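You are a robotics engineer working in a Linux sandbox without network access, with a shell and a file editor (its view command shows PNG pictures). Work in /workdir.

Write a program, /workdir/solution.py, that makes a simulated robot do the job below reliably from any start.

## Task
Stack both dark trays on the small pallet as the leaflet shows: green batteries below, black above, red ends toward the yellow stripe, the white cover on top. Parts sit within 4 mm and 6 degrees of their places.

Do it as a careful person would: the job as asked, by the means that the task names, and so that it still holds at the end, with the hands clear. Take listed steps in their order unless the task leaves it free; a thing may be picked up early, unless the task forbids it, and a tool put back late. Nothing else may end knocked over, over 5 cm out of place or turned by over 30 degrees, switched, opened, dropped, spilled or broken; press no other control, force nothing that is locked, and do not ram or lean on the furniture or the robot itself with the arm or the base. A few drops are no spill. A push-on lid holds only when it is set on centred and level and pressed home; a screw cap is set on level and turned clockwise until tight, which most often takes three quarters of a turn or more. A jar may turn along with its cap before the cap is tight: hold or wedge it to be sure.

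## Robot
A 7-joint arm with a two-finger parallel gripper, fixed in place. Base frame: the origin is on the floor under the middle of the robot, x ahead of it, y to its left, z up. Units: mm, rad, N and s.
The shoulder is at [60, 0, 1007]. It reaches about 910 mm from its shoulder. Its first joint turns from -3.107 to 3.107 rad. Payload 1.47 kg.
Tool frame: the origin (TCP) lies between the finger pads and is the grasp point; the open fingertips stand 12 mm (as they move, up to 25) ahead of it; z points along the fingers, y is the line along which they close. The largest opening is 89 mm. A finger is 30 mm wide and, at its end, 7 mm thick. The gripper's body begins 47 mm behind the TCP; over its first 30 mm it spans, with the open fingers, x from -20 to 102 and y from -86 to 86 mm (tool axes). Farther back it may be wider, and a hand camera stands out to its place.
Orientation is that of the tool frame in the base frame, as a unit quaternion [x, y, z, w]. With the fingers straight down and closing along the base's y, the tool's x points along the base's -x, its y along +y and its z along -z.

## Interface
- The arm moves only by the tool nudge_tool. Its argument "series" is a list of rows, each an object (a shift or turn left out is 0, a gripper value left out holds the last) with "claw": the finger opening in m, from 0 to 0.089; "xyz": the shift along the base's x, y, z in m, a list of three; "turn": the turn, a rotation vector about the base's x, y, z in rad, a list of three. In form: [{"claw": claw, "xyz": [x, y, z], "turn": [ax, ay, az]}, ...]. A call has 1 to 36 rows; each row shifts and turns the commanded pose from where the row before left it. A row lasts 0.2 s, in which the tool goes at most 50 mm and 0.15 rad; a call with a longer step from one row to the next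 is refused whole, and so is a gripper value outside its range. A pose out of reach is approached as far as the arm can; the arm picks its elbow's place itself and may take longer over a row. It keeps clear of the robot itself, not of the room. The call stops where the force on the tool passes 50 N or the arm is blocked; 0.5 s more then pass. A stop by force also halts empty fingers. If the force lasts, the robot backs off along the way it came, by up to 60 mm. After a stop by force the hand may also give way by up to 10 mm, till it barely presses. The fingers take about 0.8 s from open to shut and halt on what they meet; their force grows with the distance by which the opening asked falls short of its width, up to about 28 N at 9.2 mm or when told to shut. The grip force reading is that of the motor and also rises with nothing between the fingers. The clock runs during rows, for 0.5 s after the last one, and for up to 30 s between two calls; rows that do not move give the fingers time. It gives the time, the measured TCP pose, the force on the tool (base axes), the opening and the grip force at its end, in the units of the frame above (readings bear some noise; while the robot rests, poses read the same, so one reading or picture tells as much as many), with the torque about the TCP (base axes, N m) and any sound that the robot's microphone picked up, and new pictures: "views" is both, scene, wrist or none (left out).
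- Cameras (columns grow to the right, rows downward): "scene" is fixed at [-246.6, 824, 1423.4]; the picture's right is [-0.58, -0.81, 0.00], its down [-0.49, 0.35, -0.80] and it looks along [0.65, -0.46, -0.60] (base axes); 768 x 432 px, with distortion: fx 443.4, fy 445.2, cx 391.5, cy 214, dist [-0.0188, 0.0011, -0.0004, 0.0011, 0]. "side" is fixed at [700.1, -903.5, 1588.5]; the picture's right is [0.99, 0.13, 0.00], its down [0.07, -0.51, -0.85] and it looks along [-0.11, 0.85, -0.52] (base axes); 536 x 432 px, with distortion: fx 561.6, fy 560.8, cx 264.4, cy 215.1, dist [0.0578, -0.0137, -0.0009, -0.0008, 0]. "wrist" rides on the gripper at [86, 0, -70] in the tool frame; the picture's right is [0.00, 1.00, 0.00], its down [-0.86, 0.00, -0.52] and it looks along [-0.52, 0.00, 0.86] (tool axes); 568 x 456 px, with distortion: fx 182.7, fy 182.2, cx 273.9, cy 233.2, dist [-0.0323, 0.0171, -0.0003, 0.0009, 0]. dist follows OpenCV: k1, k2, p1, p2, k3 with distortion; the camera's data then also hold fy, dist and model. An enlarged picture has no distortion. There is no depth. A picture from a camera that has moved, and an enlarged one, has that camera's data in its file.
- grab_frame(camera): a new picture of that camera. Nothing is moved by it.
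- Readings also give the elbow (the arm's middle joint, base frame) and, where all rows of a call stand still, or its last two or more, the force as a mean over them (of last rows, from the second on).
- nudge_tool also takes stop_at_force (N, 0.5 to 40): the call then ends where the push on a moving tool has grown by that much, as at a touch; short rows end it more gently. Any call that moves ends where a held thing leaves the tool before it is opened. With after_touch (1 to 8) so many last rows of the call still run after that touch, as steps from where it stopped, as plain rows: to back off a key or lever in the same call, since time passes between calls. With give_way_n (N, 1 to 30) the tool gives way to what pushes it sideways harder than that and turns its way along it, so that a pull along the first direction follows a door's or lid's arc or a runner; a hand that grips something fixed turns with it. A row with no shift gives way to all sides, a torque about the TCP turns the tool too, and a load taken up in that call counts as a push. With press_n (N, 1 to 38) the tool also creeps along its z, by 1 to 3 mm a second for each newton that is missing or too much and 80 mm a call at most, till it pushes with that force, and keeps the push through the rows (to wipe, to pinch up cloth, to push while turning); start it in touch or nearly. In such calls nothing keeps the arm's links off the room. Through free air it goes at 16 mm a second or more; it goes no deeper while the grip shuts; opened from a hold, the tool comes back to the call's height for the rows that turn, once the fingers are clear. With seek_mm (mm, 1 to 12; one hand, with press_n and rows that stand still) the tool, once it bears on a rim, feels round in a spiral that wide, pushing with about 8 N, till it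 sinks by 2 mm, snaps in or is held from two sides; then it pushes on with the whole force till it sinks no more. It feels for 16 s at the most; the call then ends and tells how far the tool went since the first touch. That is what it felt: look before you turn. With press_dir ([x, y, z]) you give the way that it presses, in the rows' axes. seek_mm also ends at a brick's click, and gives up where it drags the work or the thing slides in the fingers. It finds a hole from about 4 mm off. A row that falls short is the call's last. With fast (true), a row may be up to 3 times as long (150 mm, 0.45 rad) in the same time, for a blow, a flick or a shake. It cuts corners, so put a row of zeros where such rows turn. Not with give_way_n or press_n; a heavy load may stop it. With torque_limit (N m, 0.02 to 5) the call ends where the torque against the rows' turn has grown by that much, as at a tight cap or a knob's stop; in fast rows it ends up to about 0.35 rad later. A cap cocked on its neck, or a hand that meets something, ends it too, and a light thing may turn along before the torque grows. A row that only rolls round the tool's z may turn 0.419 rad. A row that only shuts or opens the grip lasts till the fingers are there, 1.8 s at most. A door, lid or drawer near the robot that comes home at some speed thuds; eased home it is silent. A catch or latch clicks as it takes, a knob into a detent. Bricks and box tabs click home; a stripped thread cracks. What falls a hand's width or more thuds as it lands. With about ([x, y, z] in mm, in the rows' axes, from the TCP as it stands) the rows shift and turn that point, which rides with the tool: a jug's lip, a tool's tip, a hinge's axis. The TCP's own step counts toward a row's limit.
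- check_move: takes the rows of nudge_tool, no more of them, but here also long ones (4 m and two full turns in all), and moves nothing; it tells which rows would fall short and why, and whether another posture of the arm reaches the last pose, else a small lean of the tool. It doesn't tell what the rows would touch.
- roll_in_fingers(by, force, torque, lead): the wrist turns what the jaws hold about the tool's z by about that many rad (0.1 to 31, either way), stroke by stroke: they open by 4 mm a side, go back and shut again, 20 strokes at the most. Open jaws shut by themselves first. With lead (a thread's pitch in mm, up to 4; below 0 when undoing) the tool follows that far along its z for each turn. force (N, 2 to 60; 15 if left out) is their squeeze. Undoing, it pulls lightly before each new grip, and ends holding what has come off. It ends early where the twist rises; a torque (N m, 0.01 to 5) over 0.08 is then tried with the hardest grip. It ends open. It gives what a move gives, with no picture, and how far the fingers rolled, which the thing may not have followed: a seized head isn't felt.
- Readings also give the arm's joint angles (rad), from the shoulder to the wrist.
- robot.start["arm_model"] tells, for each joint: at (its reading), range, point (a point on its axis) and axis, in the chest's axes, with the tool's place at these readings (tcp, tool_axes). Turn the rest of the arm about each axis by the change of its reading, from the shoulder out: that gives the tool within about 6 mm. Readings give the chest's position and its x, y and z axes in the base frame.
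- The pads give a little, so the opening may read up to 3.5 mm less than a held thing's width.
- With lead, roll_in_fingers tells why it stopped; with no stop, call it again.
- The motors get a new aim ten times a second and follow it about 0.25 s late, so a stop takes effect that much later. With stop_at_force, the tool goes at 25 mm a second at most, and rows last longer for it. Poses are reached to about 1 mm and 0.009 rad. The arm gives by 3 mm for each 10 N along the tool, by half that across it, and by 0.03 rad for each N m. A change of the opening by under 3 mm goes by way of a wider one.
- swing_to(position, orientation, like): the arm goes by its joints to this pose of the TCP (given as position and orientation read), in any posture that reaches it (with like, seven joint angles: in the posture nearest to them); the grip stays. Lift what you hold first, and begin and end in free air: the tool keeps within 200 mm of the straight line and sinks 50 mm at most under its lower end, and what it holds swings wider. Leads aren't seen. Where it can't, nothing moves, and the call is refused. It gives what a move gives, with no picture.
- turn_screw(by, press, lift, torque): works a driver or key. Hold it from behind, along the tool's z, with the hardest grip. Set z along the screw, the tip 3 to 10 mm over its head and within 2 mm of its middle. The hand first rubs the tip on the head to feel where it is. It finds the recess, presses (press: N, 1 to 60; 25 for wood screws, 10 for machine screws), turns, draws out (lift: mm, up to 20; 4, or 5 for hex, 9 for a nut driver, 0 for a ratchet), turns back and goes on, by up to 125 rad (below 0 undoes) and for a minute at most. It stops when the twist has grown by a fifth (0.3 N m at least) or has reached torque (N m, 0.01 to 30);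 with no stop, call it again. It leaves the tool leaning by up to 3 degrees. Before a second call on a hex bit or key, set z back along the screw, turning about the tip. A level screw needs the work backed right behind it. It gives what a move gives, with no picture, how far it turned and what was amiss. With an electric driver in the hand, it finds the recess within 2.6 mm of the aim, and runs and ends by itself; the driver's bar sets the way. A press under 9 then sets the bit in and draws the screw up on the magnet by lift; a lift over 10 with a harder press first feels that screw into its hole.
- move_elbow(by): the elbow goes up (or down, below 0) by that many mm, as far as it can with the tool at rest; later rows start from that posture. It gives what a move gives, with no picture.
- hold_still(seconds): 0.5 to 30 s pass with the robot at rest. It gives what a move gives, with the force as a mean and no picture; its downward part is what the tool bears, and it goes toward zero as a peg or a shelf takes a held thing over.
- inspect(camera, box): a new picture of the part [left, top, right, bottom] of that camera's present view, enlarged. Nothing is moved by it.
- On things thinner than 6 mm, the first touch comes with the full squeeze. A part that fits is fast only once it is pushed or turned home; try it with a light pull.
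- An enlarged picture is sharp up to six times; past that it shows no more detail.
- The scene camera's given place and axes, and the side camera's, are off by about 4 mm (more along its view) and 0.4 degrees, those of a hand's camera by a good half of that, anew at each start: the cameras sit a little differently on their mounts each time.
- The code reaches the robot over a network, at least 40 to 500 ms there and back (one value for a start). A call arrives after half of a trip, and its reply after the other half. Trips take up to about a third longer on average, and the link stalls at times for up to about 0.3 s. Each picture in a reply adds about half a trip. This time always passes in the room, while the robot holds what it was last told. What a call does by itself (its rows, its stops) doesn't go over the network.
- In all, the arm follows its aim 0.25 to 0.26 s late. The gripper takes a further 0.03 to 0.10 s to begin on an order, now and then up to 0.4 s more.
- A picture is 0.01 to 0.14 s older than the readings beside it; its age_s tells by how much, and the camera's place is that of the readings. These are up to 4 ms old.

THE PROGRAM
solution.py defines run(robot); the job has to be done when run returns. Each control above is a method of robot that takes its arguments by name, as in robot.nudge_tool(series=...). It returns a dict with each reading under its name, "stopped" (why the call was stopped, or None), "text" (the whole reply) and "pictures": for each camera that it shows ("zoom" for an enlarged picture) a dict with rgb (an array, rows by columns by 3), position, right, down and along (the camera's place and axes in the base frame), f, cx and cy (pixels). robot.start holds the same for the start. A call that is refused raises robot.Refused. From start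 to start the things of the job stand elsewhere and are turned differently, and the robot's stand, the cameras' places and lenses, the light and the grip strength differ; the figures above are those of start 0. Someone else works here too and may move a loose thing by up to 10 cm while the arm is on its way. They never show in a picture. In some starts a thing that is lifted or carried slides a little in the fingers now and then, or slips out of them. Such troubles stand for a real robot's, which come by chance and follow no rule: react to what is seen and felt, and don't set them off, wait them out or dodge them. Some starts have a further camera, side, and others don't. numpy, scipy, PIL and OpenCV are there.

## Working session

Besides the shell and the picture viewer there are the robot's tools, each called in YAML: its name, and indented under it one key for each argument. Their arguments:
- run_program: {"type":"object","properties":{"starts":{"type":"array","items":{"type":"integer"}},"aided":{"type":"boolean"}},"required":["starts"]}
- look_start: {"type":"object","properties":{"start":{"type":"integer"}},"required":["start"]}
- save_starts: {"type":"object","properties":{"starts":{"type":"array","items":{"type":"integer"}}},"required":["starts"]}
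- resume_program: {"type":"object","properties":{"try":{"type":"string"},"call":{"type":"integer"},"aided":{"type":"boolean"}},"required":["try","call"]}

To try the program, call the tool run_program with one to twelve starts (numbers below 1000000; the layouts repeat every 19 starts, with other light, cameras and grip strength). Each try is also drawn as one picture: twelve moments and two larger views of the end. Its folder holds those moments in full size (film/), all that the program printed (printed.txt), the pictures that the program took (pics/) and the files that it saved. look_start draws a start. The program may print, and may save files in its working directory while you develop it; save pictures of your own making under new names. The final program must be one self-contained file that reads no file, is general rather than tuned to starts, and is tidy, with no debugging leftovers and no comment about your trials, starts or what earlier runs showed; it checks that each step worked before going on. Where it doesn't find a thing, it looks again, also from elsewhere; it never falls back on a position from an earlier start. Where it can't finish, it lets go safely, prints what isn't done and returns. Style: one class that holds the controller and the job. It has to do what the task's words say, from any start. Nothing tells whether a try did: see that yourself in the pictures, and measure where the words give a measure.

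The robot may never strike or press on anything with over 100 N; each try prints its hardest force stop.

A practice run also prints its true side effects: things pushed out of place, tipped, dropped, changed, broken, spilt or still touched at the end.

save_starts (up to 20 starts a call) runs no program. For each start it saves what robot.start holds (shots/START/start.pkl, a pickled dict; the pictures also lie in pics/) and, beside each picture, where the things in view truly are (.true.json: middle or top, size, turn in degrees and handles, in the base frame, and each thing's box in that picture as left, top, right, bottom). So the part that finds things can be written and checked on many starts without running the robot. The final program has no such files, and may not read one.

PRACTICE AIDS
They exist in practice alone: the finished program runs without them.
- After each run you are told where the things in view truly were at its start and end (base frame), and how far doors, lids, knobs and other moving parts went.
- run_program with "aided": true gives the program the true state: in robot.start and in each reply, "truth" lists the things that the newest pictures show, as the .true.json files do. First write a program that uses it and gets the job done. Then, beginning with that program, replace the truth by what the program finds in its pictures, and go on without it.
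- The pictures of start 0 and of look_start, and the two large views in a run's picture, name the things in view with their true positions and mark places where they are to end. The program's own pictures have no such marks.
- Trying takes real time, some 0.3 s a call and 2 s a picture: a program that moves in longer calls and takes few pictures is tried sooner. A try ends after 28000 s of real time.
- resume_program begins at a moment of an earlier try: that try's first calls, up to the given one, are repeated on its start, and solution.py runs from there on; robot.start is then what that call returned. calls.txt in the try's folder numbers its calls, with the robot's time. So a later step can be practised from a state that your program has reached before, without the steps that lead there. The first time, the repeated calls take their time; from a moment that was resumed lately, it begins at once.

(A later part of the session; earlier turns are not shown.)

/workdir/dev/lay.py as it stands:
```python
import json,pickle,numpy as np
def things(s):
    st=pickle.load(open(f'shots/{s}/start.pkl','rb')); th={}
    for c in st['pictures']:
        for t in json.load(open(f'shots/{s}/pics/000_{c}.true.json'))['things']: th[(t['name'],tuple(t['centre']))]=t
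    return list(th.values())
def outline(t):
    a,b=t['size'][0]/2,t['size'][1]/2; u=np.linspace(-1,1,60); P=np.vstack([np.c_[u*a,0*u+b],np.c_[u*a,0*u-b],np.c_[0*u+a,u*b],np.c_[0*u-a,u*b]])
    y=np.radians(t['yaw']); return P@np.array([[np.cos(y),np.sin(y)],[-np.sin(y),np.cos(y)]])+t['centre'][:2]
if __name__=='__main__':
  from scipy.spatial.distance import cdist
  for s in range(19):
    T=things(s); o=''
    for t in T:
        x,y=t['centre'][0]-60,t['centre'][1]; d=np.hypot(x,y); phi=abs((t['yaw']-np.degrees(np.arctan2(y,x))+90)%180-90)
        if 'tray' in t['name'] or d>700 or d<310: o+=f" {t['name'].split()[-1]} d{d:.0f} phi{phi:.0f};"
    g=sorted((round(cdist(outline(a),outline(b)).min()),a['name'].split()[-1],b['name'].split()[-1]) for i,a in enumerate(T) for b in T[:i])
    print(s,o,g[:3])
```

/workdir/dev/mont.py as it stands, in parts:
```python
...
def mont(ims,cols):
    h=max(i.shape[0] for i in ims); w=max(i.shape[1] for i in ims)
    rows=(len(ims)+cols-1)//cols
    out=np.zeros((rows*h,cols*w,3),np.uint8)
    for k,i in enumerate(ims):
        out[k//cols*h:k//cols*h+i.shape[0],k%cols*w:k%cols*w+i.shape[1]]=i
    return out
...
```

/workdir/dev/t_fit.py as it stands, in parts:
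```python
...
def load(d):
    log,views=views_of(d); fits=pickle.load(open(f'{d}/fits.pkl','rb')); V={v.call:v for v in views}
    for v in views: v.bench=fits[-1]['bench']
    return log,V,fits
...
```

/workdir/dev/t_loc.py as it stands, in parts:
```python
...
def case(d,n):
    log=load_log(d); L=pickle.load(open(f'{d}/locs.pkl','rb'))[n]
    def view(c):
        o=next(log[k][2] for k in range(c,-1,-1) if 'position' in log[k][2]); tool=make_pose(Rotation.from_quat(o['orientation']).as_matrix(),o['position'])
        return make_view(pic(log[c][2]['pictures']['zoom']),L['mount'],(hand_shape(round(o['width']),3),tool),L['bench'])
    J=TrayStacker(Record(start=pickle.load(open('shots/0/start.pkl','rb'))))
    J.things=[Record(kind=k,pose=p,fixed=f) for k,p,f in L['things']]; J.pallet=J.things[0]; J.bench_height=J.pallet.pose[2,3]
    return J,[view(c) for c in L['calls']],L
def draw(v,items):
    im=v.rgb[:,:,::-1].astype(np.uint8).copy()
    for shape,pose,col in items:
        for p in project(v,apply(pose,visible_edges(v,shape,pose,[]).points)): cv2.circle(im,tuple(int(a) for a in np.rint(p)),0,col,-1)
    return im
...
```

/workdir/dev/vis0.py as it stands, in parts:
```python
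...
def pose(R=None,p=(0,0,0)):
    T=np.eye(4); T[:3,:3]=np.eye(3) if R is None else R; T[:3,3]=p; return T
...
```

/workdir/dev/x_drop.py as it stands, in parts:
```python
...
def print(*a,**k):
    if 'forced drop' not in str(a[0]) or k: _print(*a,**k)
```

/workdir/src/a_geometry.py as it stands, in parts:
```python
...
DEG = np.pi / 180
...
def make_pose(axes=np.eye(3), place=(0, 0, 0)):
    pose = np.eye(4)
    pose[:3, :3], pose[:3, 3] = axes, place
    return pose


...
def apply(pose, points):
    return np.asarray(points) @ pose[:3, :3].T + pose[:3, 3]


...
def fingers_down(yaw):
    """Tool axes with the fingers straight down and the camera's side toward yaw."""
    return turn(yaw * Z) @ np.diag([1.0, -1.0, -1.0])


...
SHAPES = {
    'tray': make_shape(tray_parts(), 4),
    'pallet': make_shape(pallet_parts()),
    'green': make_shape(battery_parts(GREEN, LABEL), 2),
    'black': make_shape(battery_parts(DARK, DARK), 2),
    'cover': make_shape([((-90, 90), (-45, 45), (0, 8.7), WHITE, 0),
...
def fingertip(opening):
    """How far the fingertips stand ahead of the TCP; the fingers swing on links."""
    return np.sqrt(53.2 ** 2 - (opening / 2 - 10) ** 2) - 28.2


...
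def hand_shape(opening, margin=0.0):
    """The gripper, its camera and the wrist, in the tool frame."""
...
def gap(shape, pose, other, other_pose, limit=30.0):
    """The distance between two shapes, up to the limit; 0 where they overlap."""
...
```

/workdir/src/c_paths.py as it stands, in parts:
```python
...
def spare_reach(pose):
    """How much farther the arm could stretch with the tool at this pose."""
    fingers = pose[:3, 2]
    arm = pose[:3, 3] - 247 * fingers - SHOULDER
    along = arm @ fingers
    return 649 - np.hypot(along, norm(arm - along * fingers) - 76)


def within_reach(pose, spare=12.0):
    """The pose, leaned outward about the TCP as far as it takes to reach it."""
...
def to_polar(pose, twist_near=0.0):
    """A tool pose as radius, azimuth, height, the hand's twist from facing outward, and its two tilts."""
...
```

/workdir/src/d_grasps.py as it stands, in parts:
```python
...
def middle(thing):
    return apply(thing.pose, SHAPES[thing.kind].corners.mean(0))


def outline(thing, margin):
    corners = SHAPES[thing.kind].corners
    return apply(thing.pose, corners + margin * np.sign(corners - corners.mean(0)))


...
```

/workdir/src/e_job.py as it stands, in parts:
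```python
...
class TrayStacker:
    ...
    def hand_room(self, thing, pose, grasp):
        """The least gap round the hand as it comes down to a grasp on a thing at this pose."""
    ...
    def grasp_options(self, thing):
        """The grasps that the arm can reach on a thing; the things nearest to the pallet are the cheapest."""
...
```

```bash
cd /workdir && sed -n 300,570p src/e_job.py
```

```text
    def clearance(self, shape, pose, things, but, limit):
        """The distance, up to the limit, from a shape to the nearest of the things."""
        for thing in things:
            if thing is not but:
                limit = gap(shape, pose, SHAPES[thing.kind], thing.pose, limit)
        return limit

    def hand_room(self, thing, pose, grasp):
        """The least gap round the hand as it comes down to a grasp on a thing at this pose."""
        hand, tool = hand_shape(round(grasp.opening)), within_reach(pose @ grasp.pose)
        room = min(8, apply(tool, hand_shape(round(grasp.width)).points)[:, 2].min() - self.bench_height)
        for rise in (0, 20, 45, 80):
            if room > 1:
                room = self.clearance(hand, within_reach(shifted(tool, rise * way_out(tool))), self.things, thing, room)
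        return room if room <= 1 or gap(hand, grasp.pose, SHAPES[thing.kind], np.eye(4), 2) > .5 else 0.0

    def grasp_options(self, thing):
        """The grasps that the arm can reach on a thing; the things nearest to the pallet are the cheapest."""
        for grasp in GRASPS[thing.kind]:
            tool = thing.pose @ grasp.pose
            if thing.pose[2, :3] @ grasp.up > .5 and -tool[2, 2] > STEEPEST:
                askew = norm(turn_between(tool, within_reach(tool)))
                if askew <= grasp.give:
                    cost = grasp.cost + 20 * askew + strain(tool) + apart(thing, self.pallet) / 200
                    yield Record(thing=thing, grasp=grasp, cost=cost + sum(grasp is other for other in self.tried_grasps))

    def plan(self, things, goals):
        """The best way to bring one of the things to one of the goals, or None."""
        best = None
        for option in sorted((option for thing in things for option in self.grasp_options(thing)), key=lambda o: o.cost):
            if best and option.cost >= best.cost:
                break
            thing, grasp = option.thing, option.grasp
            ends = [(strain(tool), goal) for goal in goals for tool in [goal @ grasp.pose]
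                    if -tool[2, 2] > STEEPEST and spare_reach(tool) > 10]
            room = self.hand_room(thing, thing.pose, grasp) if ends else 0
            for cost, goal in sorted(ends, key=lambda end: end[0])[:8 if room > 1.5 else 0]:
                if (self.hand_room(thing, goal, grasp) > 1 and
                        self.clearance(SHAPES[thing.kind], goal, self.loose(), thing, 3) > 2):
                    option.cost, option.goal, option.goals = option.cost + cost + (8 - room) / 2, goal, goals
                    best = option if not best or option.cost < best.cost else best
                    break
        return best

    def plan_drag(self, thing, views):
        """A way to slide a thing to a bare place nearby, under the shut fingertips."""
        top = middle(thing) + extent(thing, Z) * Z
        for place in bare_places(views, np.r_[top[:2], self.bench_height], 130, 35, 12):
            shift = np.r_[(place - top)[:2], 0]
            steps = np.outer(np.linspace(0, 1, 7), shift)
            if extent(thing, unit(shift)) < .7 * extent(thing, Z) or any(
                    self.clearance(SHAPES[thing.kind], shifted(thing.pose, step), self.things, thing, 1) < .5
                    for step in steps[1:]):
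                continue
            far = min(top, top + shift, key=lambda point: spare_reach(make_pose(fingers_down(0), point)))
            for twist in np.array([0, 45, -45, 90, -90]) * DEG:
                tool = touching(top, within_reach(make_pose(fingers_down(azimuth(top) + twist), far))[:3, :3])
                if (gap(hand_shape(0), shifted(tool, 15 * Z), SHAPES[thing.kind], thing.pose, 3) > 2 and
                        all(self.clearance(hand_shape(0), shifted(tool, step), self.things, thing, 3) > 2 for step in steps)):
                    return Record(thing=thing, grasp=None, tool=tool, shift=shift)
        return None

    def plan_aside(self, things):
        """A way to put one of the things on a bare place: upright, else on its end or its side, else by dragging."""
        views = self.overview() if things else []
        for faces, thing in product(([Z], [X, -X], [Y, -Y]), things):
            room = norm(SHAPES[thing.kind].corners[-1, :2]) + 30
            plan = self.plan([thing], [pose for place in bare_places(views, self.pallet.pose[:3, 3], 600, room, 4)
                                       for up in faces for pose in resting_poses(thing.kind, place, up)])
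            if plan:
                return plan
        return next(filter(None, (self.plan_drag(thing, views) for thing in things)), None)

    def next_move(self, kind, goals):
        """Fallen things go first. What cannot go to a goal goes aside, or else a neighbour that is in its way."""
        wanted = self.loose(kind)
        for things in ([thing for thing in wanted if not self.stands(thing)], wanted):
            plan = self.plan(things, goals) or self.plan_aside(things)
            if plan:
                return plan
        return self.plan_aside([other for other in self.loose() if other.kind != kind and
                                self.clearance(SHAPES[other.kind], other.pose, wanted, None, 40) < 40])

    # ------------------------------------------------------------ handling

    def approach(self, plan):
        """Look at the planned thing from above and bring the fingers over it; returns the plan as it then stands."""
        thing = plan.thing
        if self.stands(thing):
            self.travel(self.viewpoint(thing, thing.pose @ plan.grasp.pose))
            self.learn(self.detect(self.look(), middle(thing), 200))
            plan = self.plan([thing], plan.goals)
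            if not plan:
                raise RuntimeError('there is no longer room to grip it')
        tool = within_reach(thing.pose @ plan.grasp.pose)
        above = shifted(tool, 50 * way_out(tool))
        self.travel(above)
        self.set_opening(plan.grasp.opening)
        if self.creep(above):
            raise RuntimeError('something is in the way')
        return plan

    def pick(self, plan):
        thing, grasp, supposed = plan.thing, plan.grasp, middle(plan.thing)
        support = self.measure(thing, [self.look_at(outline(thing, 10))], slack(5, .5, 0, 3), make_pose(place=supposed))
        if support < SUPPORT[thing.kind] or norm(middle(thing) - supposed) > 9:
            raise RuntimeError('it is no longer where it was seen')
        tool = within_reach(thing.pose @ grasp.pose)
        self.settle(shifted(tool, 36 * way_out(tool)))
        if self.creep(tool, 3) and norm(self.tool[:3, 3] - tool[:3, 3]) > 4:
            raise RuntimeError('the fingers landed on something')
        self.set_opening(0)
        if not self.grips(grasp):
            raise RuntimeError('the fingers did not close on it')
        thing.grasp, thing.grip, thing.taken_at = grasp, inv(grasp.pose), self.tool
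        self.held = thing
        self.move(shifted(self.tool, 20 * Z), 7)

    def see_grip(self):
        """See how the held thing sits in the fingers; it may have slid down or swung between them."""
        thing, closing, down = self.held, self.tool[:3, 1], -way_out(self.tool)
        thing.pose = self.tool @ thing.grip
        pivot = make_pose(np.c_[np.cross(closing, down), closing, down], apply(self.tool, 15 * Z))
        guesses = [(shifted(thing.pose, slid * down), np.r_[shift, 1.5, max(shift, 4), np.multiply((2, swing, 1), DEG)], doubt)
                   for slid, shift, swing, doubt in ((0, 2, 4, 0), (6, 2, 5, .02), (12, 2, 5, .02), (18, 2, 5, .02),
                                                     (6, 12, 15, .06))]
        if self.measure_from(guesses, thing, [self.look_at(outline(thing, 20))], pivot) < SUPPORT[thing.kind]:
            raise RuntimeError('it sits in the fingers in no known way')
        thing.grip = inv(self.tool) @ thing.pose

    def set_down(self, goal):
        """Lower the held thing into its place; where it lands on a rim, lift it and aim again."""
        thing, entry = self.held, ENTRY[self.held.kind]
        self.travel(goal @ inv(thing.grip))
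        self.creep(shifted(goal @ inv(thing.grip), (entry + 12) * Z))
        for aside in (0 * X, 0 * X, 1.5 * Y, -1.5 * Y, 1.5 * X, -1.5 * X):
            self.see_grip()
            tool = goal @ level_pose(aside) @ inv(thing.grip)
            self.settle(shifted(tool, (entry + 5) * Z))
            self.creep(shifted(tool, -8 * Z), 2)
            height = self.tool[2, 3] - tool[2, 3]
            if height < entry / 2 - 1:
                self.settle(shifted(tool, (height + 1.5) * Z))
                return self.let_go()
            self.move(shifted(self.tool, 12 * Z), 4)
        raise RuntimeError('it does not go into its place')

    def drag(self, plan):
        self.travel(shifted(plan.tool, 50 * Z))
        self.set_opening(0)
        self.creep(shifted(plan.tool, 12 * Z))
        if not self.creep(shifted(plan.tool, -10 * Z), 2) or self.tool[2, 3] > plan.tool[2, 3] + 18:
            raise RuntimeError('the fingertips did not find its top')
        self.follow(straight(self.tool, shifted(self.tool, plan.shift), 4), press_n=10, press_dir=[0, 0, -1])
        plan.thing.pose = shifted(plan.thing.pose, plan.shift)
        self.move(shifted(self.tool, 20 * Z), 7)

    def let_go(self):
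        """Open the fingers a little and draw them out."""
        thing, self.held = self.held, None
        if thing:
            thing.pose = self.tool @ thing.grip
        self.set_opening(min(self.reply['width'] + 8, WIDE_OPEN))
        self.move(shifted(self.tool, 50 * way_out(self.tool)), 9)

    def put_back(self):
        """Empty the hand, returning what it still holds to where it came from."""
        if self.held and self.grips(self.held.grasp):
            self.travel(shifted(self.held.taken_at, 90 * Z))
            self.creep(shifted(self.held.taken_at, -10 * Z), 3)
        self.let_go()

    def check(self, thing, goal):
        """Measure from two sides where a thing that was just put down has come to rest."""
        views, tool = [], self.tool
        for aside in (-65, 65):
            self.travel(self.viewpoint(thing, tool, aside))
            if not views:
                self.set_opening(WIDE_OPEN)
            views.append(self.look_at(outline(thing, 10)))
        guesses = [(thing.pose, slack(4, 4, 3, 3), .02), (goal, slack(3, 1.5, .5, 2), 0)]
        if self.measure_from(guesses, thing, views, make_pose(place=middle(thing))) < SUPPORT[thing.kind]:
            raise RuntimeError('it is not where it was put')

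    def recover(self, thing):
        """After a step that failed: free the hand, straighten the arm and look for the thing again."""
        self.put_back()
        self.forget(thing)
        angle = azimuth(self.tool[:3, 3])
        self.move(shifted(self.tool, max(self.bench_height + 290 - self.tool[2, 3], 0) * Z), 25)
        self.travel(from_polar(450, angle, self.bench_height + 340, *to_polar(self.tool)[3:]))
        self.take_posture(angle)
        self.set_opening(WIDE_OPEN)
        self.search(middle(thing))
        self.search_from(middle(thing), 3)

    # ------------------------------------------------------------ the job

    def place(self, kind, goals):
        """Bring a loose thing of this kind to one of the goals, and return it once it is seen to sit there."""
        thing, twists, self.tried_grasps = None, [90, -90], []
        for attempt in range(20):
            try:
                if thing:
                    self.recover(thing)
                    thing = None
                plan = self.next_move(kind, goals)
                if not plan and not twists:
                    break
                if not plan:
                    self.survey(twists.pop(0))
                    self.search_from(middle(self.pallet), 10)
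                    continue
                thing = plan.thing
                if not plan.grasp:
                    self.drag(plan)
                    continue
                plan = self.approach(plan)
                self.tried_grasps.append(plan.grasp)
                self.pick(plan)
                self.set_down(plan.goal)
                self.check(thing, plan.goal)
                if is_at(thing, goals, 3 if attempt < 2 else 4):
                    thing.fixed = True
                    return thing
                thing = None
            except (RuntimeError, self.robot.Refused) as setback:
                print(f'{NAMES[kind]}: {setback}')
        raise RuntimeError(f'{NAMES[kind]} could not be found or put in its place')

    def stack(self):
        self.find_pallet()
        self.calibrate()
        self.find_leaflet()
        self.survey(-90)
        if self.missing():
            self.survey(90)
        seat = nominal = shifted(self.pallet.pose, DECK_HEIGHT * Z)
        for colour in ('green', 'black'):
            tray = self.place('tray', both_ways(seat))
            yaw = heading(nominal[:3, 0])
            yaw += wrap(2 * (heading(tray.pose[:3, 0]) - yaw)) / 2
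            seat = level_pose(np.r_[tray.pose[:2, 3], nominal[2, 3]], yaw)
            for x in POCKETS:
                self.place(colour, [seat @ level_pose((x, 0, POCKET_FLOOR), np.pi / 2)])
            nominal = shifted(nominal, TRAY_PITCH * Z)
            seat = shifted(nominal, np.r_[seat[:2, 3] - nominal[:2, 3], 0] / 2)
        self.place('cover', both_ways(seat))

    def withdraw(self):
        """Leave the hand empty and well above everything."""
        if self.held:
            self.put_back()
        self.move(shifted(self.tool, max(self.bench_height + 330 - self.tool[2, 3], 0) * Z), 25)

    def work(self):
        for step in (self.stack, self.withdraw):
            try:
                step()
            except (RuntimeError, self.robot.Refused) as failure:
                print(f'Stopped: {failure}.')
        placed = [thing.kind for thing in self.things if thing.fixed]
        left = [NAMES[kind] for kind, count in COUNTS.items() for _ in range(count - placed.count(kind))]
        print('Not stacked: ' + ', '.join(left) + '.' if left else 'The stack is complete.')


def run(robot):
    TrayStacker(robot).work()
```

```bash
cd /workdir && ls dev runs && cat dev/x_cfg.py dev/x_drop.py dev/t_loc.py dev/story.sh dev/trace.py dev/recorder.py dev/mk_state.py dev/x_drag.py
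```

```text
dev:
base.py
collect.py
common.py
dims.py
kin.py
lay.py
lib.py
m1.py
m2.py
mk_state.py
mont.py
recorder.py
runs
shots
story.sh
t_bias.py
t_chk.py
t_col.py
t_det.py
t_dims.py
t_fit.py
t_grip.py
t_hand.py
t_label.py
t_loc.py
t_pal.py
t_plan.py
t_show.py
t_var.py
trace.py
tri.py
v
vis0.py
x_cfg.py
x_drag.py
x_drop.py
x_state.py

runs:
002_start0
003_start17
004_start17
005_start17
006_start17
007_start0
008_start20
008_start21
008_start22
008_start23
008_start25
008_start27
008_start28
008_start30
008_start31
008_start34
008_start35
008_start36
009_start0
009_start1
009_start13
009_start17
009_start4
010_start0
010_start1
010_start13
010_start17
010_start3
010_start4
010_start7
010_start9
011_start0
011_start13
011_start2
011_start3
011_start4
011_start9
012_start4
013_start20
013_start21
013_start22
013_start25
013_start27
013_start30
013_start31
013_start34
SEED=0; MOST=5; TILT=.6; CHANCE={'green':.4,'black':.5,'tray':.35,'cover':.4}

_follow=TrayStacker.follow; _travel=TrayStacker.travel; _H={'drops':0}
def _tr(self,goal):
    if 'rng' not in _H: _H['rng']=np.random.default_rng(int(abs(np.sum(self.robot.start['position'])*1000))+SEED)
    _H['on']=bool(self.held) and _H['drops']<MOST and _H['rng'].random()<CHANCE[self.held.kind]
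    try: _travel(self,goal)
    finally: _H['on']=False
def _fo(self,poses,**k):
    if not _H.get('on'): return _follow(self,poses,**k)
    _H['on']=False; _H['drops']+=1; g=_H['rng']; n=min(int(g.integers(2,len(poses)+1)),len(poses)); tilt=g.random()<TILT
    head=poses[:n]; tail=poses[n:n+3]
    if tilt:
        a=toward(g.uniform(0,6.3))*g.uniform(12,32)*DEG*(1 if self.held.kind in('green','black') else .2); e=head[-1]
        head=head+straight(e,within_reach(make_pose(turn(a)@e[:3,:3],e[:3,3]+14*Z)),20); tail=[]
    P=[self.tool]+head+tail+(tail or head)[-1:]*2
    rows=[{'xyz':((b[:3,3]-a[:3,3])/1000).tolist(),'turn':turn_between(a,b).tolist()} for a,b in zip(P,P[1:])]
    rows[max(len(head)-(2 if tail else 0),0)]['claw']=min(self.reply['width']+14,89)/1000
    for i in range(0,len(rows),36): self.note(self.robot.nudge_tool(series=rows[i:i+36]))
    _log('## DROP',self.held.kind,f'row {n}/{len(poses)}','tilt' if tilt else '',self.tool[:3,3])
    raise RuntimeError('forced drop')
TrayStacker.travel=_tr; TrayStacker.follow=_fo
_print=print
def print(*a,**k):
    if 'forced drop' not in str(a[0]) or k: _print(*a,**k)
import sys
args=sys.argv[1:]
from lib import *
exec(src('a_geometry','b_vision','c_paths','d_grasps','e_job'))
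def case(d,n):
    log=load_log(d); L=pickle.load(open(f'{d}/locs.pkl','rb'))[n]
    def view(c):
        o=next(log[k][2] for k in range(c,-1,-1) if 'position' in log[k][2]); tool=make_pose(Rotation.from_quat(o['orientation']).as_matrix(),o['position'])
        return make_view(pic(log[c][2]['pictures']['zoom']),L['mount'],(hand_shape(round(o['width']),3),tool),L['bench'])
    J=TrayStacker(Record(start=pickle.load(open('shots/0/start.pkl','rb'))))
    J.things=[Record(kind=k,pose=p,fixed=f) for k,p,f in L['things']]; J.pallet=J.things[0]; J.bench_height=J.pallet.pose[2,3]
    return J,[view(c) for c in L['calls']],L
def draw(v,items):
    im=v.rgb[:,:,::-1].astype(np.uint8).copy()
    for shape,pose,col in items:
        for p in project(v,apply(pose,visible_edges(v,shape,pose,[]).points)): cv2.circle(im,tuple(int(a) for a in np.rint(p)),0,col,-1)
    return im
if __name__=='__main__':
  ims=[]
  for a in args:
    d,n=a.split(':'); J,views,L=case('runs/'+d,int(n)); ev=[make_evidence(v,J.bodies()) for v in views]; items=[]
    for kind in J.missing():
        for pose in likely_poses(ev,kind,L['centre'],190):
            t=Record(kind=kind,pose=pose,fixed=False); s0=skin_scores(ev,kind,pose[None,:3,:3],pose[None,:3,3])[0]
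            sup=J.measure(t,views,slack(6,6,5,5),make_pose(place=middle(t))); s1=skin_scores(ev,kind,t.pose[None,:3,:3],t.pose[None,:3,3])[0]
            print(a,kind,f'{s0:.2f}->{s1:.2f} sup {sup:.2f}',middle(t),'x',t.pose[:3,0]*100,'z',t.pose[:3,2]*100); items.append((sup+s1,t))
    best=[(SHAPES[t.kind],t.pose,(0,255,255)) for _,t in sorted(items,key=lambda i:-i[0])[:1]]
    for v in views[::2]:
        p=f'v/f_{len(ims)}.png'; cv2.imwrite(p,draw(v,best)); ims.append(p)
  os.system('python3 dev/mont.py v/m.png 3 '+' '.join(ims))
#!/bin/bash
grep -E '!!|##|locate|aside|SEATED|forget' runs/$1/trace.txt | sed -E 's/\| clock.*//; s/ +/ /g; s/SEATED ([a-z]+) d.*/ok \1/; s/\([0-9.]+s\)//; s/missing //; s/\| w.*//' | awk '{k=$0; sub(/^\[[^]]*\]/,"",k); if(k!=p) print; p=k}' | cut -c1-150


import pickle, time, traceback
_T=open('trace.txt','w',buffering=1); _S={}
np.set_printoptions(precision=1,suppress=True,linewidth=200)
def _p(P): return f"{P[:3,3]} yaw {heading(P[:3,0])/DEG:.1f} up {P[:3,2]*100}"
def _d(a,b,F=None):
    F=np.eye(4) if F is None else F
    return f"d {(b[:3,3]-a[:3,3])@F[:3,:3]} r {turn_between(a,b)@F[:3,:3]/DEG}"
def _log(*a):
    s=_S.get('s'); print(f"[{len(s.robot.log)-1 if s else 0} {s.reply['clock'] if s else 0:.0f}s]",*a,file=_T)
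def _wrap(name,before=None,after=None):
    f=getattr(TrayStacker,name,None)
    if f is None: return
    def g(self,*a,**k):
        _S['s']=self; m=before(self,*a,**k) if before else None
        try: r=f(self,*a,**k)
        except (RuntimeError,self.robot.Refused) as e:
            if not hasattr(e,'seen'): e.seen=1; _log('!!',name,e,'| w',self.reply['width'],'F',self.reply['wrist_force'],'|',self.reply['text'][:200].replace('\n',' ; ') if self.reply['stopped'] else '')
            raise
        if after: after(self,r,m,*a,**k)
        return r
    setattr(TrayStacker,name,g)
_wrap('follow',None,lambda s,r,m,poses,**k: (r or (_S.get('v') )) and _log('follow',len(poses),'touch' if r else '',_d(poses[-1],s.tool),'F',s.reply['wrist_force'],(s.reply['stopped'] or '')[:18]))
_wrap('settle',None,lambda s,r,m,goal: _log('settled',_d(goal,s.tool)))
_wrap('set_opening',None,lambda s,r,m,o: o==0 and _log('shut',s.reply['width'],s.reply['grasp_force'],'F',s.reply['wrist_force']))
def _fit(s,r,m,thing,views,leeway,pivot=None,*a,**k):
    _S['n']=_S.get('n',0)+1
    _log('measure#%d'%_S['n'],thing.kind,f'sup {r:.2f}',_p(thing.pose),_d(m,thing.pose,pivot),f"Fz {s.reply['wrist_force'][2]} w {s.reply['width']}" if s.held else '')
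    _S.setdefault('fits',[]).append(dict(n=_S['n'],calls=[v.call for v in views],kind=thing.kind,guess=m,pose=thing.pose,support=r,slack=leeway,pivot=pivot,mount=s.mount,bench=s.bench_colour,
        others=[(o.kind,o.pose) for o in s.things if o is not thing and o.kind!='leaflet' and norm(middle(o)-middle(thing))<260]))
_wrap('measure',lambda s,thing,*a,**k: thing.pose,_fit)
_wrap('wrist_view',None,lambda s,r,m,p: setattr(r,'call',len(s.robot.log)-1))
def _cal(s,r,m):
    _log('pallet',_p(s.pallet.pose),'mount',s.mount[:3,3],Rotation.from_matrix(s.mount[:3,:3]).as_rotvec()*1000,'bench',s.bench_colour,s.bench_height); pickle.dump((s.pallet.pose,s.mount),open('cal.pkl','wb'))
_wrap('calibrate',None,_cal)
_wrap('find_leaflet',None,lambda s,r,m: _log('leaflet',[_p(t.pose) for t in s.things if t.kind=='leaflet']))
_wrap('survey',None,lambda s,r,m,*a,**k: _log('survey',' | '.join(f'{t.kind} {t.pose[:3,3]} {heading(t.pose[:3,0])/DEG:.0f} q{getattr(t,"quality",0):.2f}' for t in s.things if not t.fixed)))
def _plan(s,r,m,things,goals,*a,**k):
    if not r: return things and _log('plan none',len(things))
    g=r.grasp; tip=apply(g.pose,[0,0,fingertip(g.width)])
    _log(f'plan {r.thing.kind} {r.thing.pose[:3,3]} cost {r.cost:.1f} w {g.width} open {g.opening} tip {tip} z {g.pose[:3,2]*100} twists {to_polar(r.thing.pose@g.pose)[3]/DEG:.0f} {to_polar(r.goal@g.pose)[3]/DEG:.0f} ({time.time()-m:.1f}s)')
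_wrap('plan',lambda *a,**k: time.time(),_plan)
_is_at=is_at
def is_at(thing,goals,limit):
    r=_is_at(thing,goals,limit); s=_S['s']
    _log('SEATED' if r else '!! NOT SEATED',thing.kind,_d(min(goals,key=lambda g:norm(turn_between(g,thing.pose))),thing.pose,s.pallet.pose))
    return r
def _loc(s,r,m,views,centre):
    _log('locate',centre,'missing',s.missing(),'->',(r.kind,_p(r.pose)) if r else None,f'({time.time()-m:.1f}s)')
    _S.setdefault('locs',[]).append(dict(calls=[v.call for v in views],centre=centre,things=[(o.kind,o.pose,o.fixed) for o in s.things],missing=s.missing(),found=(r.kind,r.pose) if r else None,mount=s.mount,bench=s.bench_colour))
_wrap('locate',lambda *a,**k: time.time(),_loc)
_wrap('search',lambda s,p: _log('search',p))
_wrap('forget',lambda s,t: _log('forget',t.kind,t.pose[:3,3]))
_wrap('plan_aside',None,lambda s,r,m,things: things and _log('aside',len(things),(_p(r.goal) if r.grasp else ('drag',r.shift)) if r else None))
_wrap('creep',None,lambda s,r,m,goal,*a: r and _log('creep touch',_d(goal,s.tool)))
_wrap('recover',None,lambda s,r,m,*a,**k: _log('recovered'))
for _n in ('travel','approach','pick','see_grip','set_down','place','check','put_back','let_go','drag'): _wrap(_n)
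_run=run
def run(robot):
    robot=Recorder(robot)
    try: _run(robot)
    except Exception: _log('!! CRASH',traceback.format_exc()); print('crash',traceback.format_exc()[-300:])
    finally: robot.save(); pickle.dump(_S.get('fits',[]),open('fits.pkl','wb')); pickle.dump(_S.get('locs',[]),open('locs.pkl','wb'))
import pickle
class Recorder:
    def __init__(s,robot):
        s._r=robot; s.start=robot.start; s.Refused=robot.Refused; s.log=[('start',{},s._strip(robot.start))]
    def _strip(s,o):
        o=dict(o); o['pictures']={k:{a:b for a,b in p.items() if a!='rgb'} for k,p in o.get('pictures',{}).items()}; return o
    def __getattr__(s,name):
        f=getattr(s._r,name)
        def g(**k):
            try: o=f(**k)
            except s.Refused as e:
                s.log.append((name,k,{'refused':str(e),'pictures':{}})); raise
            s.log.append((name,k,s._strip(o)))
            if len(s.log)%25==0: s.save()
            return o
        return g
    def save(s): pickle.dump(s.log,open('log.pkl','wb'))
import pickle,sys,numpy as np
d=sys.argv[1]; L=pickle.load(open(f'{d}/locs.pkl','rb'))[int(sys.argv[2])]
things=[(k,p.round(4).tolist(),f) for k,p,f in L['things']]+([(L['found'][0],L['found'][1].round(4).tolist(),False)] if L['found'] else [])
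print(f'''
def restore(robot):
    robot.start=robot.hold_still(seconds=.5); robot.start['pictures']=robot.grab_frame(camera='wrist')['pictures']
    s=TrayStacker(robot); _S['s']=s
    s.things=[Record(kind=k,pose=np.array(p),fixed=f) for k,p,f in {things}]
    s.mount=np.array({L['mount'].round(6).tolist()}); s.bench_colour=np.array({list(map(float,L['bench']))}); s.pallet=s.things[0]; s.bench_height=s.pallet.pose[2,3]
    return s
''')
def _run(robot):
    s=restore(robot); t=s.things[-1]; m=middle(t); top=m+12.5*Z
    tool=within_reach(make_pose(fingers_down(azimuth(m)),top+25*Z)); tip=fingertip(50)
    for _ in range(3):
        low=apply(tool,[[x,0,tip] for x in(-13,13)]); low=low[low[:,2].argmin()]
        tool=within_reach(make_pose(fingers_down(azimuth(m)),tool[:3,3]+top+5*toward(azimuth(m))-low))
    s.travel(shifted(tool,50*Z)); s.set_opening(50); s.creep(shifted(tool,8*Z)); v=s.look_at(outline(t,40))
    print('touch',s.move(shifted(tool,-8*Z),2,6),s.reply['wrist_force'],s.tool[:3,3]-tool[:3,3])
    d=-toward(azimuth(m))
    for k in range(3):
        s.note(robot.nudge_tool(series=[{'xyz':(d*.004).tolist()}]*10,press_n=12,press_dir=[0,0,-1])); print(s.reply['wrist_force'],s.tool[:3,3]-tool[:3,3],s.reply['stopped'])
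    s.move(shifted(s.tool,60*Z),9); s.look_at(outline(t,100))
```

```bash
cd /workdir && ls runs/013_start22 runs/013_start22/film | head -40; for s in 22 25 27 30; do echo == $s; dev/story.sh 013_start$s | tail -25; done
```

```text
runs/013_start22:
cal.pkl
calls.txt
film
film.png
fits.pkl
locs.pkl
log.pkl
pics
printed.txt
solution.py
trace.txt

runs/013_start22/film:
00_0s.png
01_63s.png
02_118s.png
03_190s.png
04_307s.png
05_474s.png
06_813s.png
07_1018s.png
08_1271s.png
09_1564s.png
10_1927s.png
11_2343s.png
== 22
[699 1576s] !! NOT ok black
[707 1595s] aside 2 [657.8 57. 788.5] yaw 180.0 up [100. -0. 0.]
[738 1663s] !! NOT ok black
[746 1678s] aside 2 [126.6 588.2 788.5] yaw -90.0 up [ 0. 100. 0.]
[755 1708s] !! follow it slipped out of the fingers 
[757 1711s] forget black [ 530.5 430.2 1008.5]
[771 1737s] locate [551.8 449.6 740.5] ['black'] -> ('black', '[672.9 305.3 752.3] yaw -23.6 up [40.1 91.6 0.1]') 
[779 1762s] aside 2 [676.6 28.2 752.9] yaw 0.0 up [ 0. 100. 0.]
[806 1834s] !! NOT ok black
[814 1849s] aside 2 [126.6 645.8 788.5] yaw -90.0 up [ -0. -100. 0.]
[838 1910s] !! NOT ok black
[847 1932s] aside 2 [676.6 57. 740.5] yaw 90.0 up [ 0. 0. 100.]
[875 1993s] !! NOT ok black
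[883 2005s] aside 1 None
[891 2043s] aside 2 [126.6 617. 740.5] yaw 90.0 up [ 0. 0. 100.]
[919 2102s] !! NOT ok black
[927 2120s] aside 1 None
[935 2161s] aside 2 [676.6 57. 740.5] yaw 0.0 up [ 0. 0. 100.]
[949 2193s] !! follow it slipped out of the fingers 
[951 2196s] forget black [327.6 587.4 899.1]
[965 2223s] locate [327.5 587.2 740.5] ['black'] -> ('black', '[288.7 594.1 739.9] yaw 75.5 up [ -0.7 0. 100. ]') 
[973 2253s] aside 1 None
[981 2288s] aside 2 [136.6 607. 740.5] yaw 90.0 up [ 0. 0. 100.]
[1010 2339s] !! NOT ok black
[1010 2339s] !! place a black battery could not be found or put in its place 
== 25
[44 120s] ## DROP tray row 18/20 [ 575.6 -150.5 844. ]
[44 120s] !! travel forced drop 
[46 123s] forget tray [ 575.4 -150.5 814.4]
[60 151s] locate [ 575.7 -150.5 740. ] ['tray'] -> ('tray', '[ 583.5 -182. 784.6] yaw 87.4 up [-0.8 4. 99.9]') 
[86 211s] ok tray
[114 264s] ok green
[154 352s] ## DROP green row 28/44 tilt [468.8 -16.5 927.1]
[154 352s] !! travel forced drop 
[156 355s] forget green [487.3 -13.8 879.7]
[170 384s] locate [476.9 -15.3 740. ] ['green'] -> ('green', '[413.1 -12.1 754.9] yaw 84.7 up [99.3 -9.2 -8. ]') 
[178 408s] aside 1 [ 360.3 -464.5 788. ] yaw 120.0 up [ 50. -86.6 0. ]
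[204 466s] !! NOT ok green
[212 479s] aside 1 [565.9 60.6 788. ] yaw 180.0 up [100. -0. 0.]
[223 510s] ## DROP green row 32/42 [632.4 -9.8 942.1]
[223 510s] !! travel forced drop 
[225 513s] forget green [603.6 -6. 917.2]
[239 540s] locate [632.2 -9.8 740. ] ['green'] -> ('green', '[747. -11.4 753.3] yaw -2.1 up [ -3.7 -99.9 -3.2]') 
[247 564s] aside 1 None
[273 632s] ok green
[281 647s] aside 1 None
[339 851s] !! place a green battery could not be found or put in its place 
== 27
[51 127s] ok tray
[63 161s] ## DROP green row 19/22 tilt [484.9 396.9 951.7]
[63 161s] !! travel forced drop 
[65 165s] forget green [501.8 415.3 907.3]
[79 197s] locate [492.3 404.9 740.1] ['green'] -> ('green', '[516.3 363.7 819.5] yaw -15.2 up [24.4 94.5 21.8]') 
[87 223s] aside 1 [332.7 540.3 788.1] yaw 60.0 up [-50. -86.6 0. ]
[99 263s] !! follow it slipped out of the fingers 
[101 267s] forget green [351.5 550.2 863.9]
[115 300s] locate [344.1 522.4 740.1] ['green'] -> ('green', '[348.4 621.4 740. ] yaw 108.6 up [ -0.2 -0.1 100. ]') 
[143 373s] ok green
[213 547s] !! follow it slipped out of the fingers 
[215 551s] forget green [393.1 481.4 815.3]
[229 584s] locate [393.1 481.5 740.1] ['green'] -> ('green', '[345.7 504.7 740.3] yaw -171.0 up [ 0.1 0. 100. ]') 
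[243 632s] ## DROP green row 13/35 tilt [437.4 452.7 929.1]
[243 632s] !! travel forced drop 
[245 636s] forget green [423.9 454.6 880. ]
[259 669s] locate [431.5 453.5 740.1] ['green'] -> None 
[270 708s] locate [378.8 505.3 740.1] ['green'] -> ('green', '[266. 384.5 752.8] yaw 12.5 up [-21.7 97.6 -1.3]') 
[278 734s] aside 1 [118.3 574.2 788.1] yaw -90.0 up [ -0. -100. 0.]
[305 803s] !! NOT ok green
[315 833s] ## DROP green row 18/53 tilt [244.8 428.8 926.5]
[315 833s] !! travel forced drop 
[317 837s] forget green [292.9 426. 869. ]
[321 843s] !! follow the arm fell short 
[351 882s] !! place a green battery could not be found or put in its place 
== 30
[270 604s] locate [519.6 619.7 740.3] ['green'] -> ('green', '[489.9 564.8 773.7] yaw -78.9 up [-97.8 -20.8 -3.1]') 
[278 628s] aside 1 [257.1 535.9 788.3] yaw -120.0 up [50. 86.6 0. ]
[301 675s] !! NOT ok green
[309 689s] aside 1 [111.5 632.1 788.3] yaw -90.0 up [ 0. 100. 0.]
[318 714s] ## DROP green row 10/16 [130. 651.8 888.5]
[318 714s] !! travel forced drop 
[320 717s] forget green [128.5 622.9 863.4]
[334 742s] locate [130. 651.7 740.3] ['green'] -> None 
[345 775s] locate [172.3 710.4 740.3] ['green'] -> None 
[356 812s] locate [ 30.8 569.1 740.3] ['green'] -> None 
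[366 838s] locate [341.9 540.7 740.3] ['green'] -> None 
[377 872s] ## DROP green row 27/52 [285.7 406.6 864.9]
[377 872s] !! travel forced drop 
[379 875s] forget green [286. 406.4 814. ]
[393 902s] locate [285.8 406.5 740.3] ['green'] -> ('green', '[257.4 412.8 739.9] yaw 161.3 up [ -0. -0.3 100. ]') 
[393 902s] locate [285.8 406.5 740.3] ['green'] -> None 
[404 950s] locate [200.4 399.3 740.3] ['green'] -> None 
[414 976s] locate [341.9 540.7 740.3] ['green'] -> None 
[424 1000s] locate [370. 229.5 740.3] ['green'] -> None 
[450 1052s] ok green
[468 1091s] locate [511.5 370.9 740.3] ['green'] -> None 
[474 1117s] !! follow the arm fell short 
[492 1160s] locate [511.5 370.9 740.3] ['green'] -> None 
[498 1189s] !! follow the arm fell short 
[498 1189s] !! place a green battery could not be found or put in its place 
```

```bash
cd /workdir && cat dev/lib.py dev/mont.py; cat dev/t_plan.py | head -40
```

```text
import pickle,glob,time,sys,json,os,re
import numpy as np,cv2
from mont import mont
np.set_printoptions(precision=1,suppress=True,linewidth=160)
def src(*names):
    return ''.join(open(f'/workdir/src/{n}.py').read() for n in names)
def load_log(d):
    log=pickle.load(open(f'{d}/log.pkl','rb'))
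    files={c:sorted(glob.glob(f'{d}/pics/*_{c}.png'),key=lambda f:int(os.path.basename(f).split('_')[0])) for c in('zoom','wrist','scene','side')}
    for i,(n,k,o) in enumerate(log):
        for c,p in o['pictures'].items(): p['path']=files[c].pop(0)
    return log
def pic(p):
    p=dict(p); p['rgb']=cv2.imread(p['path'])[:,:,::-1].copy(); return p
def kind_of(name): return next((k for k in ('tray','green','black','cover','pallet','leaflet') if k in name),None)
def truth(log):
    T={}
    for n,k,o in log:
        for t in o.get('truth',[]) or []: T[(t['name'],tuple(t['centre']))]=t
    return list(T.values())
import cv2,numpy as np,sys
def mont(ims,cols):
    h=max(i.shape[0] for i in ims); w=max(i.shape[1] for i in ims)
    rows=(len(ims)+cols-1)//cols
    out=np.zeros((rows*h,cols*w,3),np.uint8)
    for k,i in enumerate(ims):
        out[k//cols*h:k//cols*h+i.shape[0],k%cols*w:k%cols*w+i.shape[1]]=i
    return out
if __name__=='__main__':
    cv2.imwrite(sys.argv[1],mont([cv2.imread(p) for p in sys.argv[3:]],int(sys.argv[2])))
from lib import *
exec(src('a_geometry','b_vision','c_paths','d_grasps','e_job'))
from lay import things
def world(s):
    T={(t['name'],tuple(t['centre'])):t for t in things(s)}
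    for d in glob.glob('runs/00[78]_start*'):
        if int(d.split('start')[1])%19==s:
            for t in truth(load_log(d)): T[(t['name'],tuple(t['centre']))]=t
    st=pickle.load(open(f'shots/{s}/start.pkl','rb'))
    J=TrayStacker(Record(start=st))
    for t in T.values():
        k=kind_of(t['name'])
        if not k: continue
        p=level_pose([*t['centre'][:2],740],t['yaw']*DEG)
        if k=='leaflet': p=p@make_pose(turn(-LEAFLET_LEAN*X),[0,-96,0])
        J.things.append(Record(kind=k,pose=p,fixed=k in('pallet','leaflet')))
    P=[t for t in J.things if t.kind=='pallet']
    if not P:
        p=match_pattern(make_view(st['pictures']['scene']),PATTERNS['pallet'],np.array([60,0,740.]),900)[0][1]
        P=[Record(kind='pallet',pose=p,fixed=True)]; J.things+=P
    J.pallet=P[0]; return J
if __name__=='__main__':
  for s in range(19):
    J=world(s); seat=shifted(J.pallet.pose,DECK_HEIGHT*Z); o=''; t0=time.time()
    def go(kind,goals):
        global o
        r=J.plan([t for t in J.things if t.kind==kind and not t.fixed],goals)
        if not r: o+=f' {kind} NONE;'; return
        g=r.grasp; tip=apply(g.pose,[0,0,fingertip(g.width)])
        if kind=='tray' or r.cost>1.5: o+=f' {kind} c{r.cost:.1f} w{g.width:.0f}/{g.opening:.0f} tip{tip[:2].round().astype(int)} lean{np.arcsin(g.pose[2,0])/DEG:.0f};'
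        r.thing.pose=r.goal; r.thing.fixed=True
    for c in('green','black'):
        go('tray',both_ways(seat))
        for x in POCKETS: go(c,[seat@level_pose((x,0,POCKET_FLOOR),np.pi/2)])
        seat=shifted(seat,TRAY_PITCH*Z)
    go('cover',both_ways(seat)); print(s,'L' if any(t.kind=='leaflet' for t in J.things) else '-',f'{time.time()-t0:.0f}s',o)
```

```bash
cd /workdir && dev/story.sh 013_start22 | head -30; python3 dev/t_loc.py 013_start22:0
```

```text
[49 104s] ok tray
[74 153s] ok green
[187 365s] ok tray
[213 417s] ok black
[252 497s] ## DROP black row 30/34 tilt [519. 451.9 987.4]
[252 497s] !! travel forced drop 
[254 501s] forget black [504.2 463.1 940. ]
[268 527s] locate [512.6 456.8 740.5] ['black'] -> ('black', '[504. 448.8 877.4] yaw 45.4 up [-62.1 61.4 48.7]') 
[276 551s] aside 1 None
[284 582s] aside 2 [126.6 617. 740.5] yaw -90.0 up [ 0. 0. 100.]
[295 607s] ## DROP black row 22/41 [319.4 425.1 904.9]
[295 607s] !! travel forced drop 
[297 610s] forget black [319.6 425.4 854. ]
[311 635s] locate [319.5 425.2 740.5] ['black'] -> ('black', '[417.3 359.3 747.6] yaw -79.9 up [16.6 14.4 97.6]') 
[319 666s] aside 2 [566.6 187. 740.5] yaw -150.0 up [ 0. 0. 100.]
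[344 723s] !! NOT ok black
[352 739s] aside 1 None
[360 777s] aside 2 [676.6 57. 740.5] yaw 180.0 up [ 0. 0. 100.]
[384 822s] !! NOT ok black
[392 835s] aside 1 None
[400 871s] aside 2 [126.6 617. 740.5] yaw -90.0 up [ 0. 0. 100.]
[428 928s] !! NOT ok black
[436 946s] aside 1 None
[444 973s] aside 2 [676.6 57. 740.5] yaw 180.0 up [ 0. 0. 100.]
[455 1002s] ## DROP black row 11/54 [339. 601.5 901. ]
[455 1002s] !! travel forced drop 
[457 1006s] forget black [343.2 612.6 850. ]
[471 1032s] locate [343.3 612.6 740.5] ['black'] -> ('black', '[253.5 616.7 739.9] yaw -102.9 up [ -1. -0.1 100. ]') 
[479 1056s] aside 1 None
[487 1087s] aside 2 [676.6 57. 740.5] yaw 180.0 up [ 0. 0. 100.]
013_start22:0 black 0.37->0.36 sup 0.71 [486.1 466.1 891.3] x [69.4 71.9 -2.3] z [-63.2  62.5  45.8]
013_start22:0 black 0.35->0.13 sup 0.26 [480.9 440.1 883.2] x [ 25.5 -87.  -42.3] z [-91.7 -35.6  18. ]
013_start22:0 black 0.35->0.36 sup 0.64 [486.3 465.2 891.2] x [67.9 73.  -7.2] z [-65.5  64.8  38.8]
013_start22:0 black 0.32->0.26 sup 0.74 [453.8 499.3 896.1] x [70.3 71.1  1.2] z [-15.   13.2  98. ]
```

View /workdir/v/m.png

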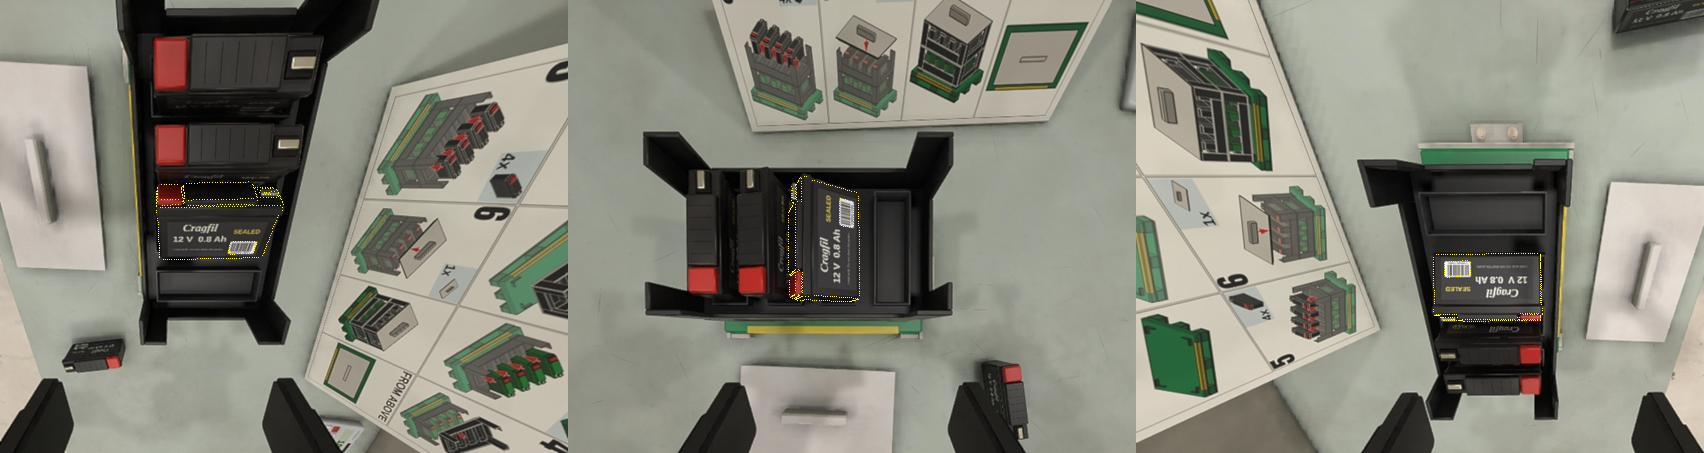

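```bash
cd /workdir && cat > dev/t_c25.py <<'EOF'
import sys; sys.argv=sys.argv[:1]
from t_loc import *
J,views,L=case('runs/013_start25',2)
t=Record(kind=L['found'][0],pose=L['found'][1],fixed=False); J.things.append(t)
P=inv(J.pallet.pose)
for o in J.things: print(o.kind,o.fixed,apply(P,o.pose[:3,3]), 'gap',gap(SHAPES[t.kind],t.pose,SHAPES[o.kind],o.pose))
print(apply(P,outline(t,0)))
n=0
for o in sorted(J.grasp_options(t),key=lambda o:o.cost):
    g=o.grasp; tool=within_reach(t.pose@g.pose); hand=hand_shape(round(g.opening))
    n+=1
    if n<14: print(f'{o.cost:.1f}',g.width,g.opening,apply(g.pose,[0,0,fingertip(g.width)]),tool[:3,2]*100,f'tw {to_polar(tool)[3]/DEG:.0f}',{x.kind:round(gap(hand,tool,SHAPES[x.kind],x.pose,8),1) for x in J.things if x is not t and gap(hand,tool,SHAPES[x.kind],x.pose,8)<8},J.hand_room(t,t.pose,g))
print(n, 'spare',spare_reach(make_pose(fingers_down(0),middle(t))))
ims=[]
for v in views[::2]:
    p=f'v/f_{len(ims)}.png'; cv2.imwrite(p,draw(v,[(SHAPES[o.kind],o.pose,(0,255,255)) for o in J.things if o is t or o.kind=='leaflet'])); ims.append(p)
os.system('python3 dev/mont.py v/m.png 3 '+' '.join(ims))
EOF
python3 dev/t_c25.py; python3 - <<'EOF'
import json,glob
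for f in sorted(glob.glob('/workdir/shots/6/pics/*scene.true.json')):
    for t in json.load(open(f)) if isinstance(json.load(open(f)),list) else json.load(open(f)).get('things',[]):
        if 'leaf' in t['name'] or 'pallet' in t['name']: print(t)
EOF
```

```text
pallet True [0. 0. 0.] gap 30.0
leaflet True [-61.1 149.2  -0. ] gap 0.0
cover False [  31.4 -174.6   -0.1] gap 30.0
green True [-75.1  -1.8  51.9] gap 30.0
black False [ 194.8 -147.1   -0.2] gap 30.0
tray False [-392.2   -6.4   -1.7] gap 30.0
black False [482.6 -61.4   0. ] gap 30.0
black False [224.1 106.9   0. ] gap 30.0
green True [-24.3  -0.7  52.3] gap 30.0
black False [ 447.  -232.9   -0.3] gap 30.0
green False [-384.1 -224.8   -0.1] gap 30.0
tray True [ 0.2 -1.1 40.2] gap 30.0
green False [-138.   172.3   13.2] gap 0.0
[[-140.2  124.2    1.4]
 [ -82.6  122.1   -0.4]
 [-139.4  124.5   26.2]
 [ -81.8  122.3   24.4]
 [-136.6  220.1    0.3]
 [ -79.1  218.    -1.5]
 [-135.8  220.4   25.1]
 [ -78.3  218.3   23.2]]
1.1 58.0 72.0 [ 0.  -8.5 29. ] [ -1.    3.2 -99.9] tw 1 {'leaflet': np.float64(0.0)} 0.0
1.5 58.0 72.0 [ 0.  -6.6 29. ] [ 12.9   2.7 -99.1] tw 1 {'leaflet': np.float64(0.0)} 0.0
1.7 58.0 72.0 [12.  -8.5 29. ] [ -1.    3.2 -99.9] tw 1 {'leaflet': np.float64(0.0)} 0.0
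1.7 58.0 72.0 [-12.   -8.5  29. ] [ -1.    3.2 -99.9] tw 1 {'leaflet': np.float64(0.0)} 0.0
2.0 58.0 72.0 [12.  -6.6 29. ] [ 12.9   2.7 -99.1] tw 1 {'leaflet': np.float64(0.0)} 0.0
2.0 58.0 72.0 [ 0.  -4.6 29. ] [ 26.5   2.1 -96.4] tw 1 {'leaflet': np.float64(0.0)} 0.0
2.1 58.0 65.0 [ 0.  -8.5 29. ] [ -1.    3.2 -99.9] tw 1 {'leaflet': np.float64(0.0)} 0.0
2.1 58.0 72.0 [-12.   -6.6  29. ] [ 12.9   2.7 -99.1] tw 1 {'leaflet': np.float64(0.0)} 0.0
2.3 58.0 72.0 [-24.   -8.5  29. ] [ -1.    3.2 -99.9] tw 1 {'leaflet': np.float64(0.0)} 0.0
2.3 58.0 72.0 [12.  -4.6 29. ] [ 26.5   2.1 -96.4] tw 1 {'leaflet': np.float64(0.0)} 0.0
2.4 58.0 72.0 [24.  -8.5 29. ] [ -0.5   3.2 -99.9] tw 1 {'leaflet': np.float64(0.0)} 0.0
2.5 58.0 72.0 [ 0.  -2.8 29. ] [ 39.7   1.4 -91.8] tw 1 {'leaflet': np.float64(0.0), 'tray': np.float64(1.1)} 0.0
2.5 58.0 65.0 [ 0.  -6.6 29. ] [ 12.9   2.7 -99.1] tw 1 {'leaflet': np.float64(0.0)} 0.0
380 spare 37.81331180608015
```

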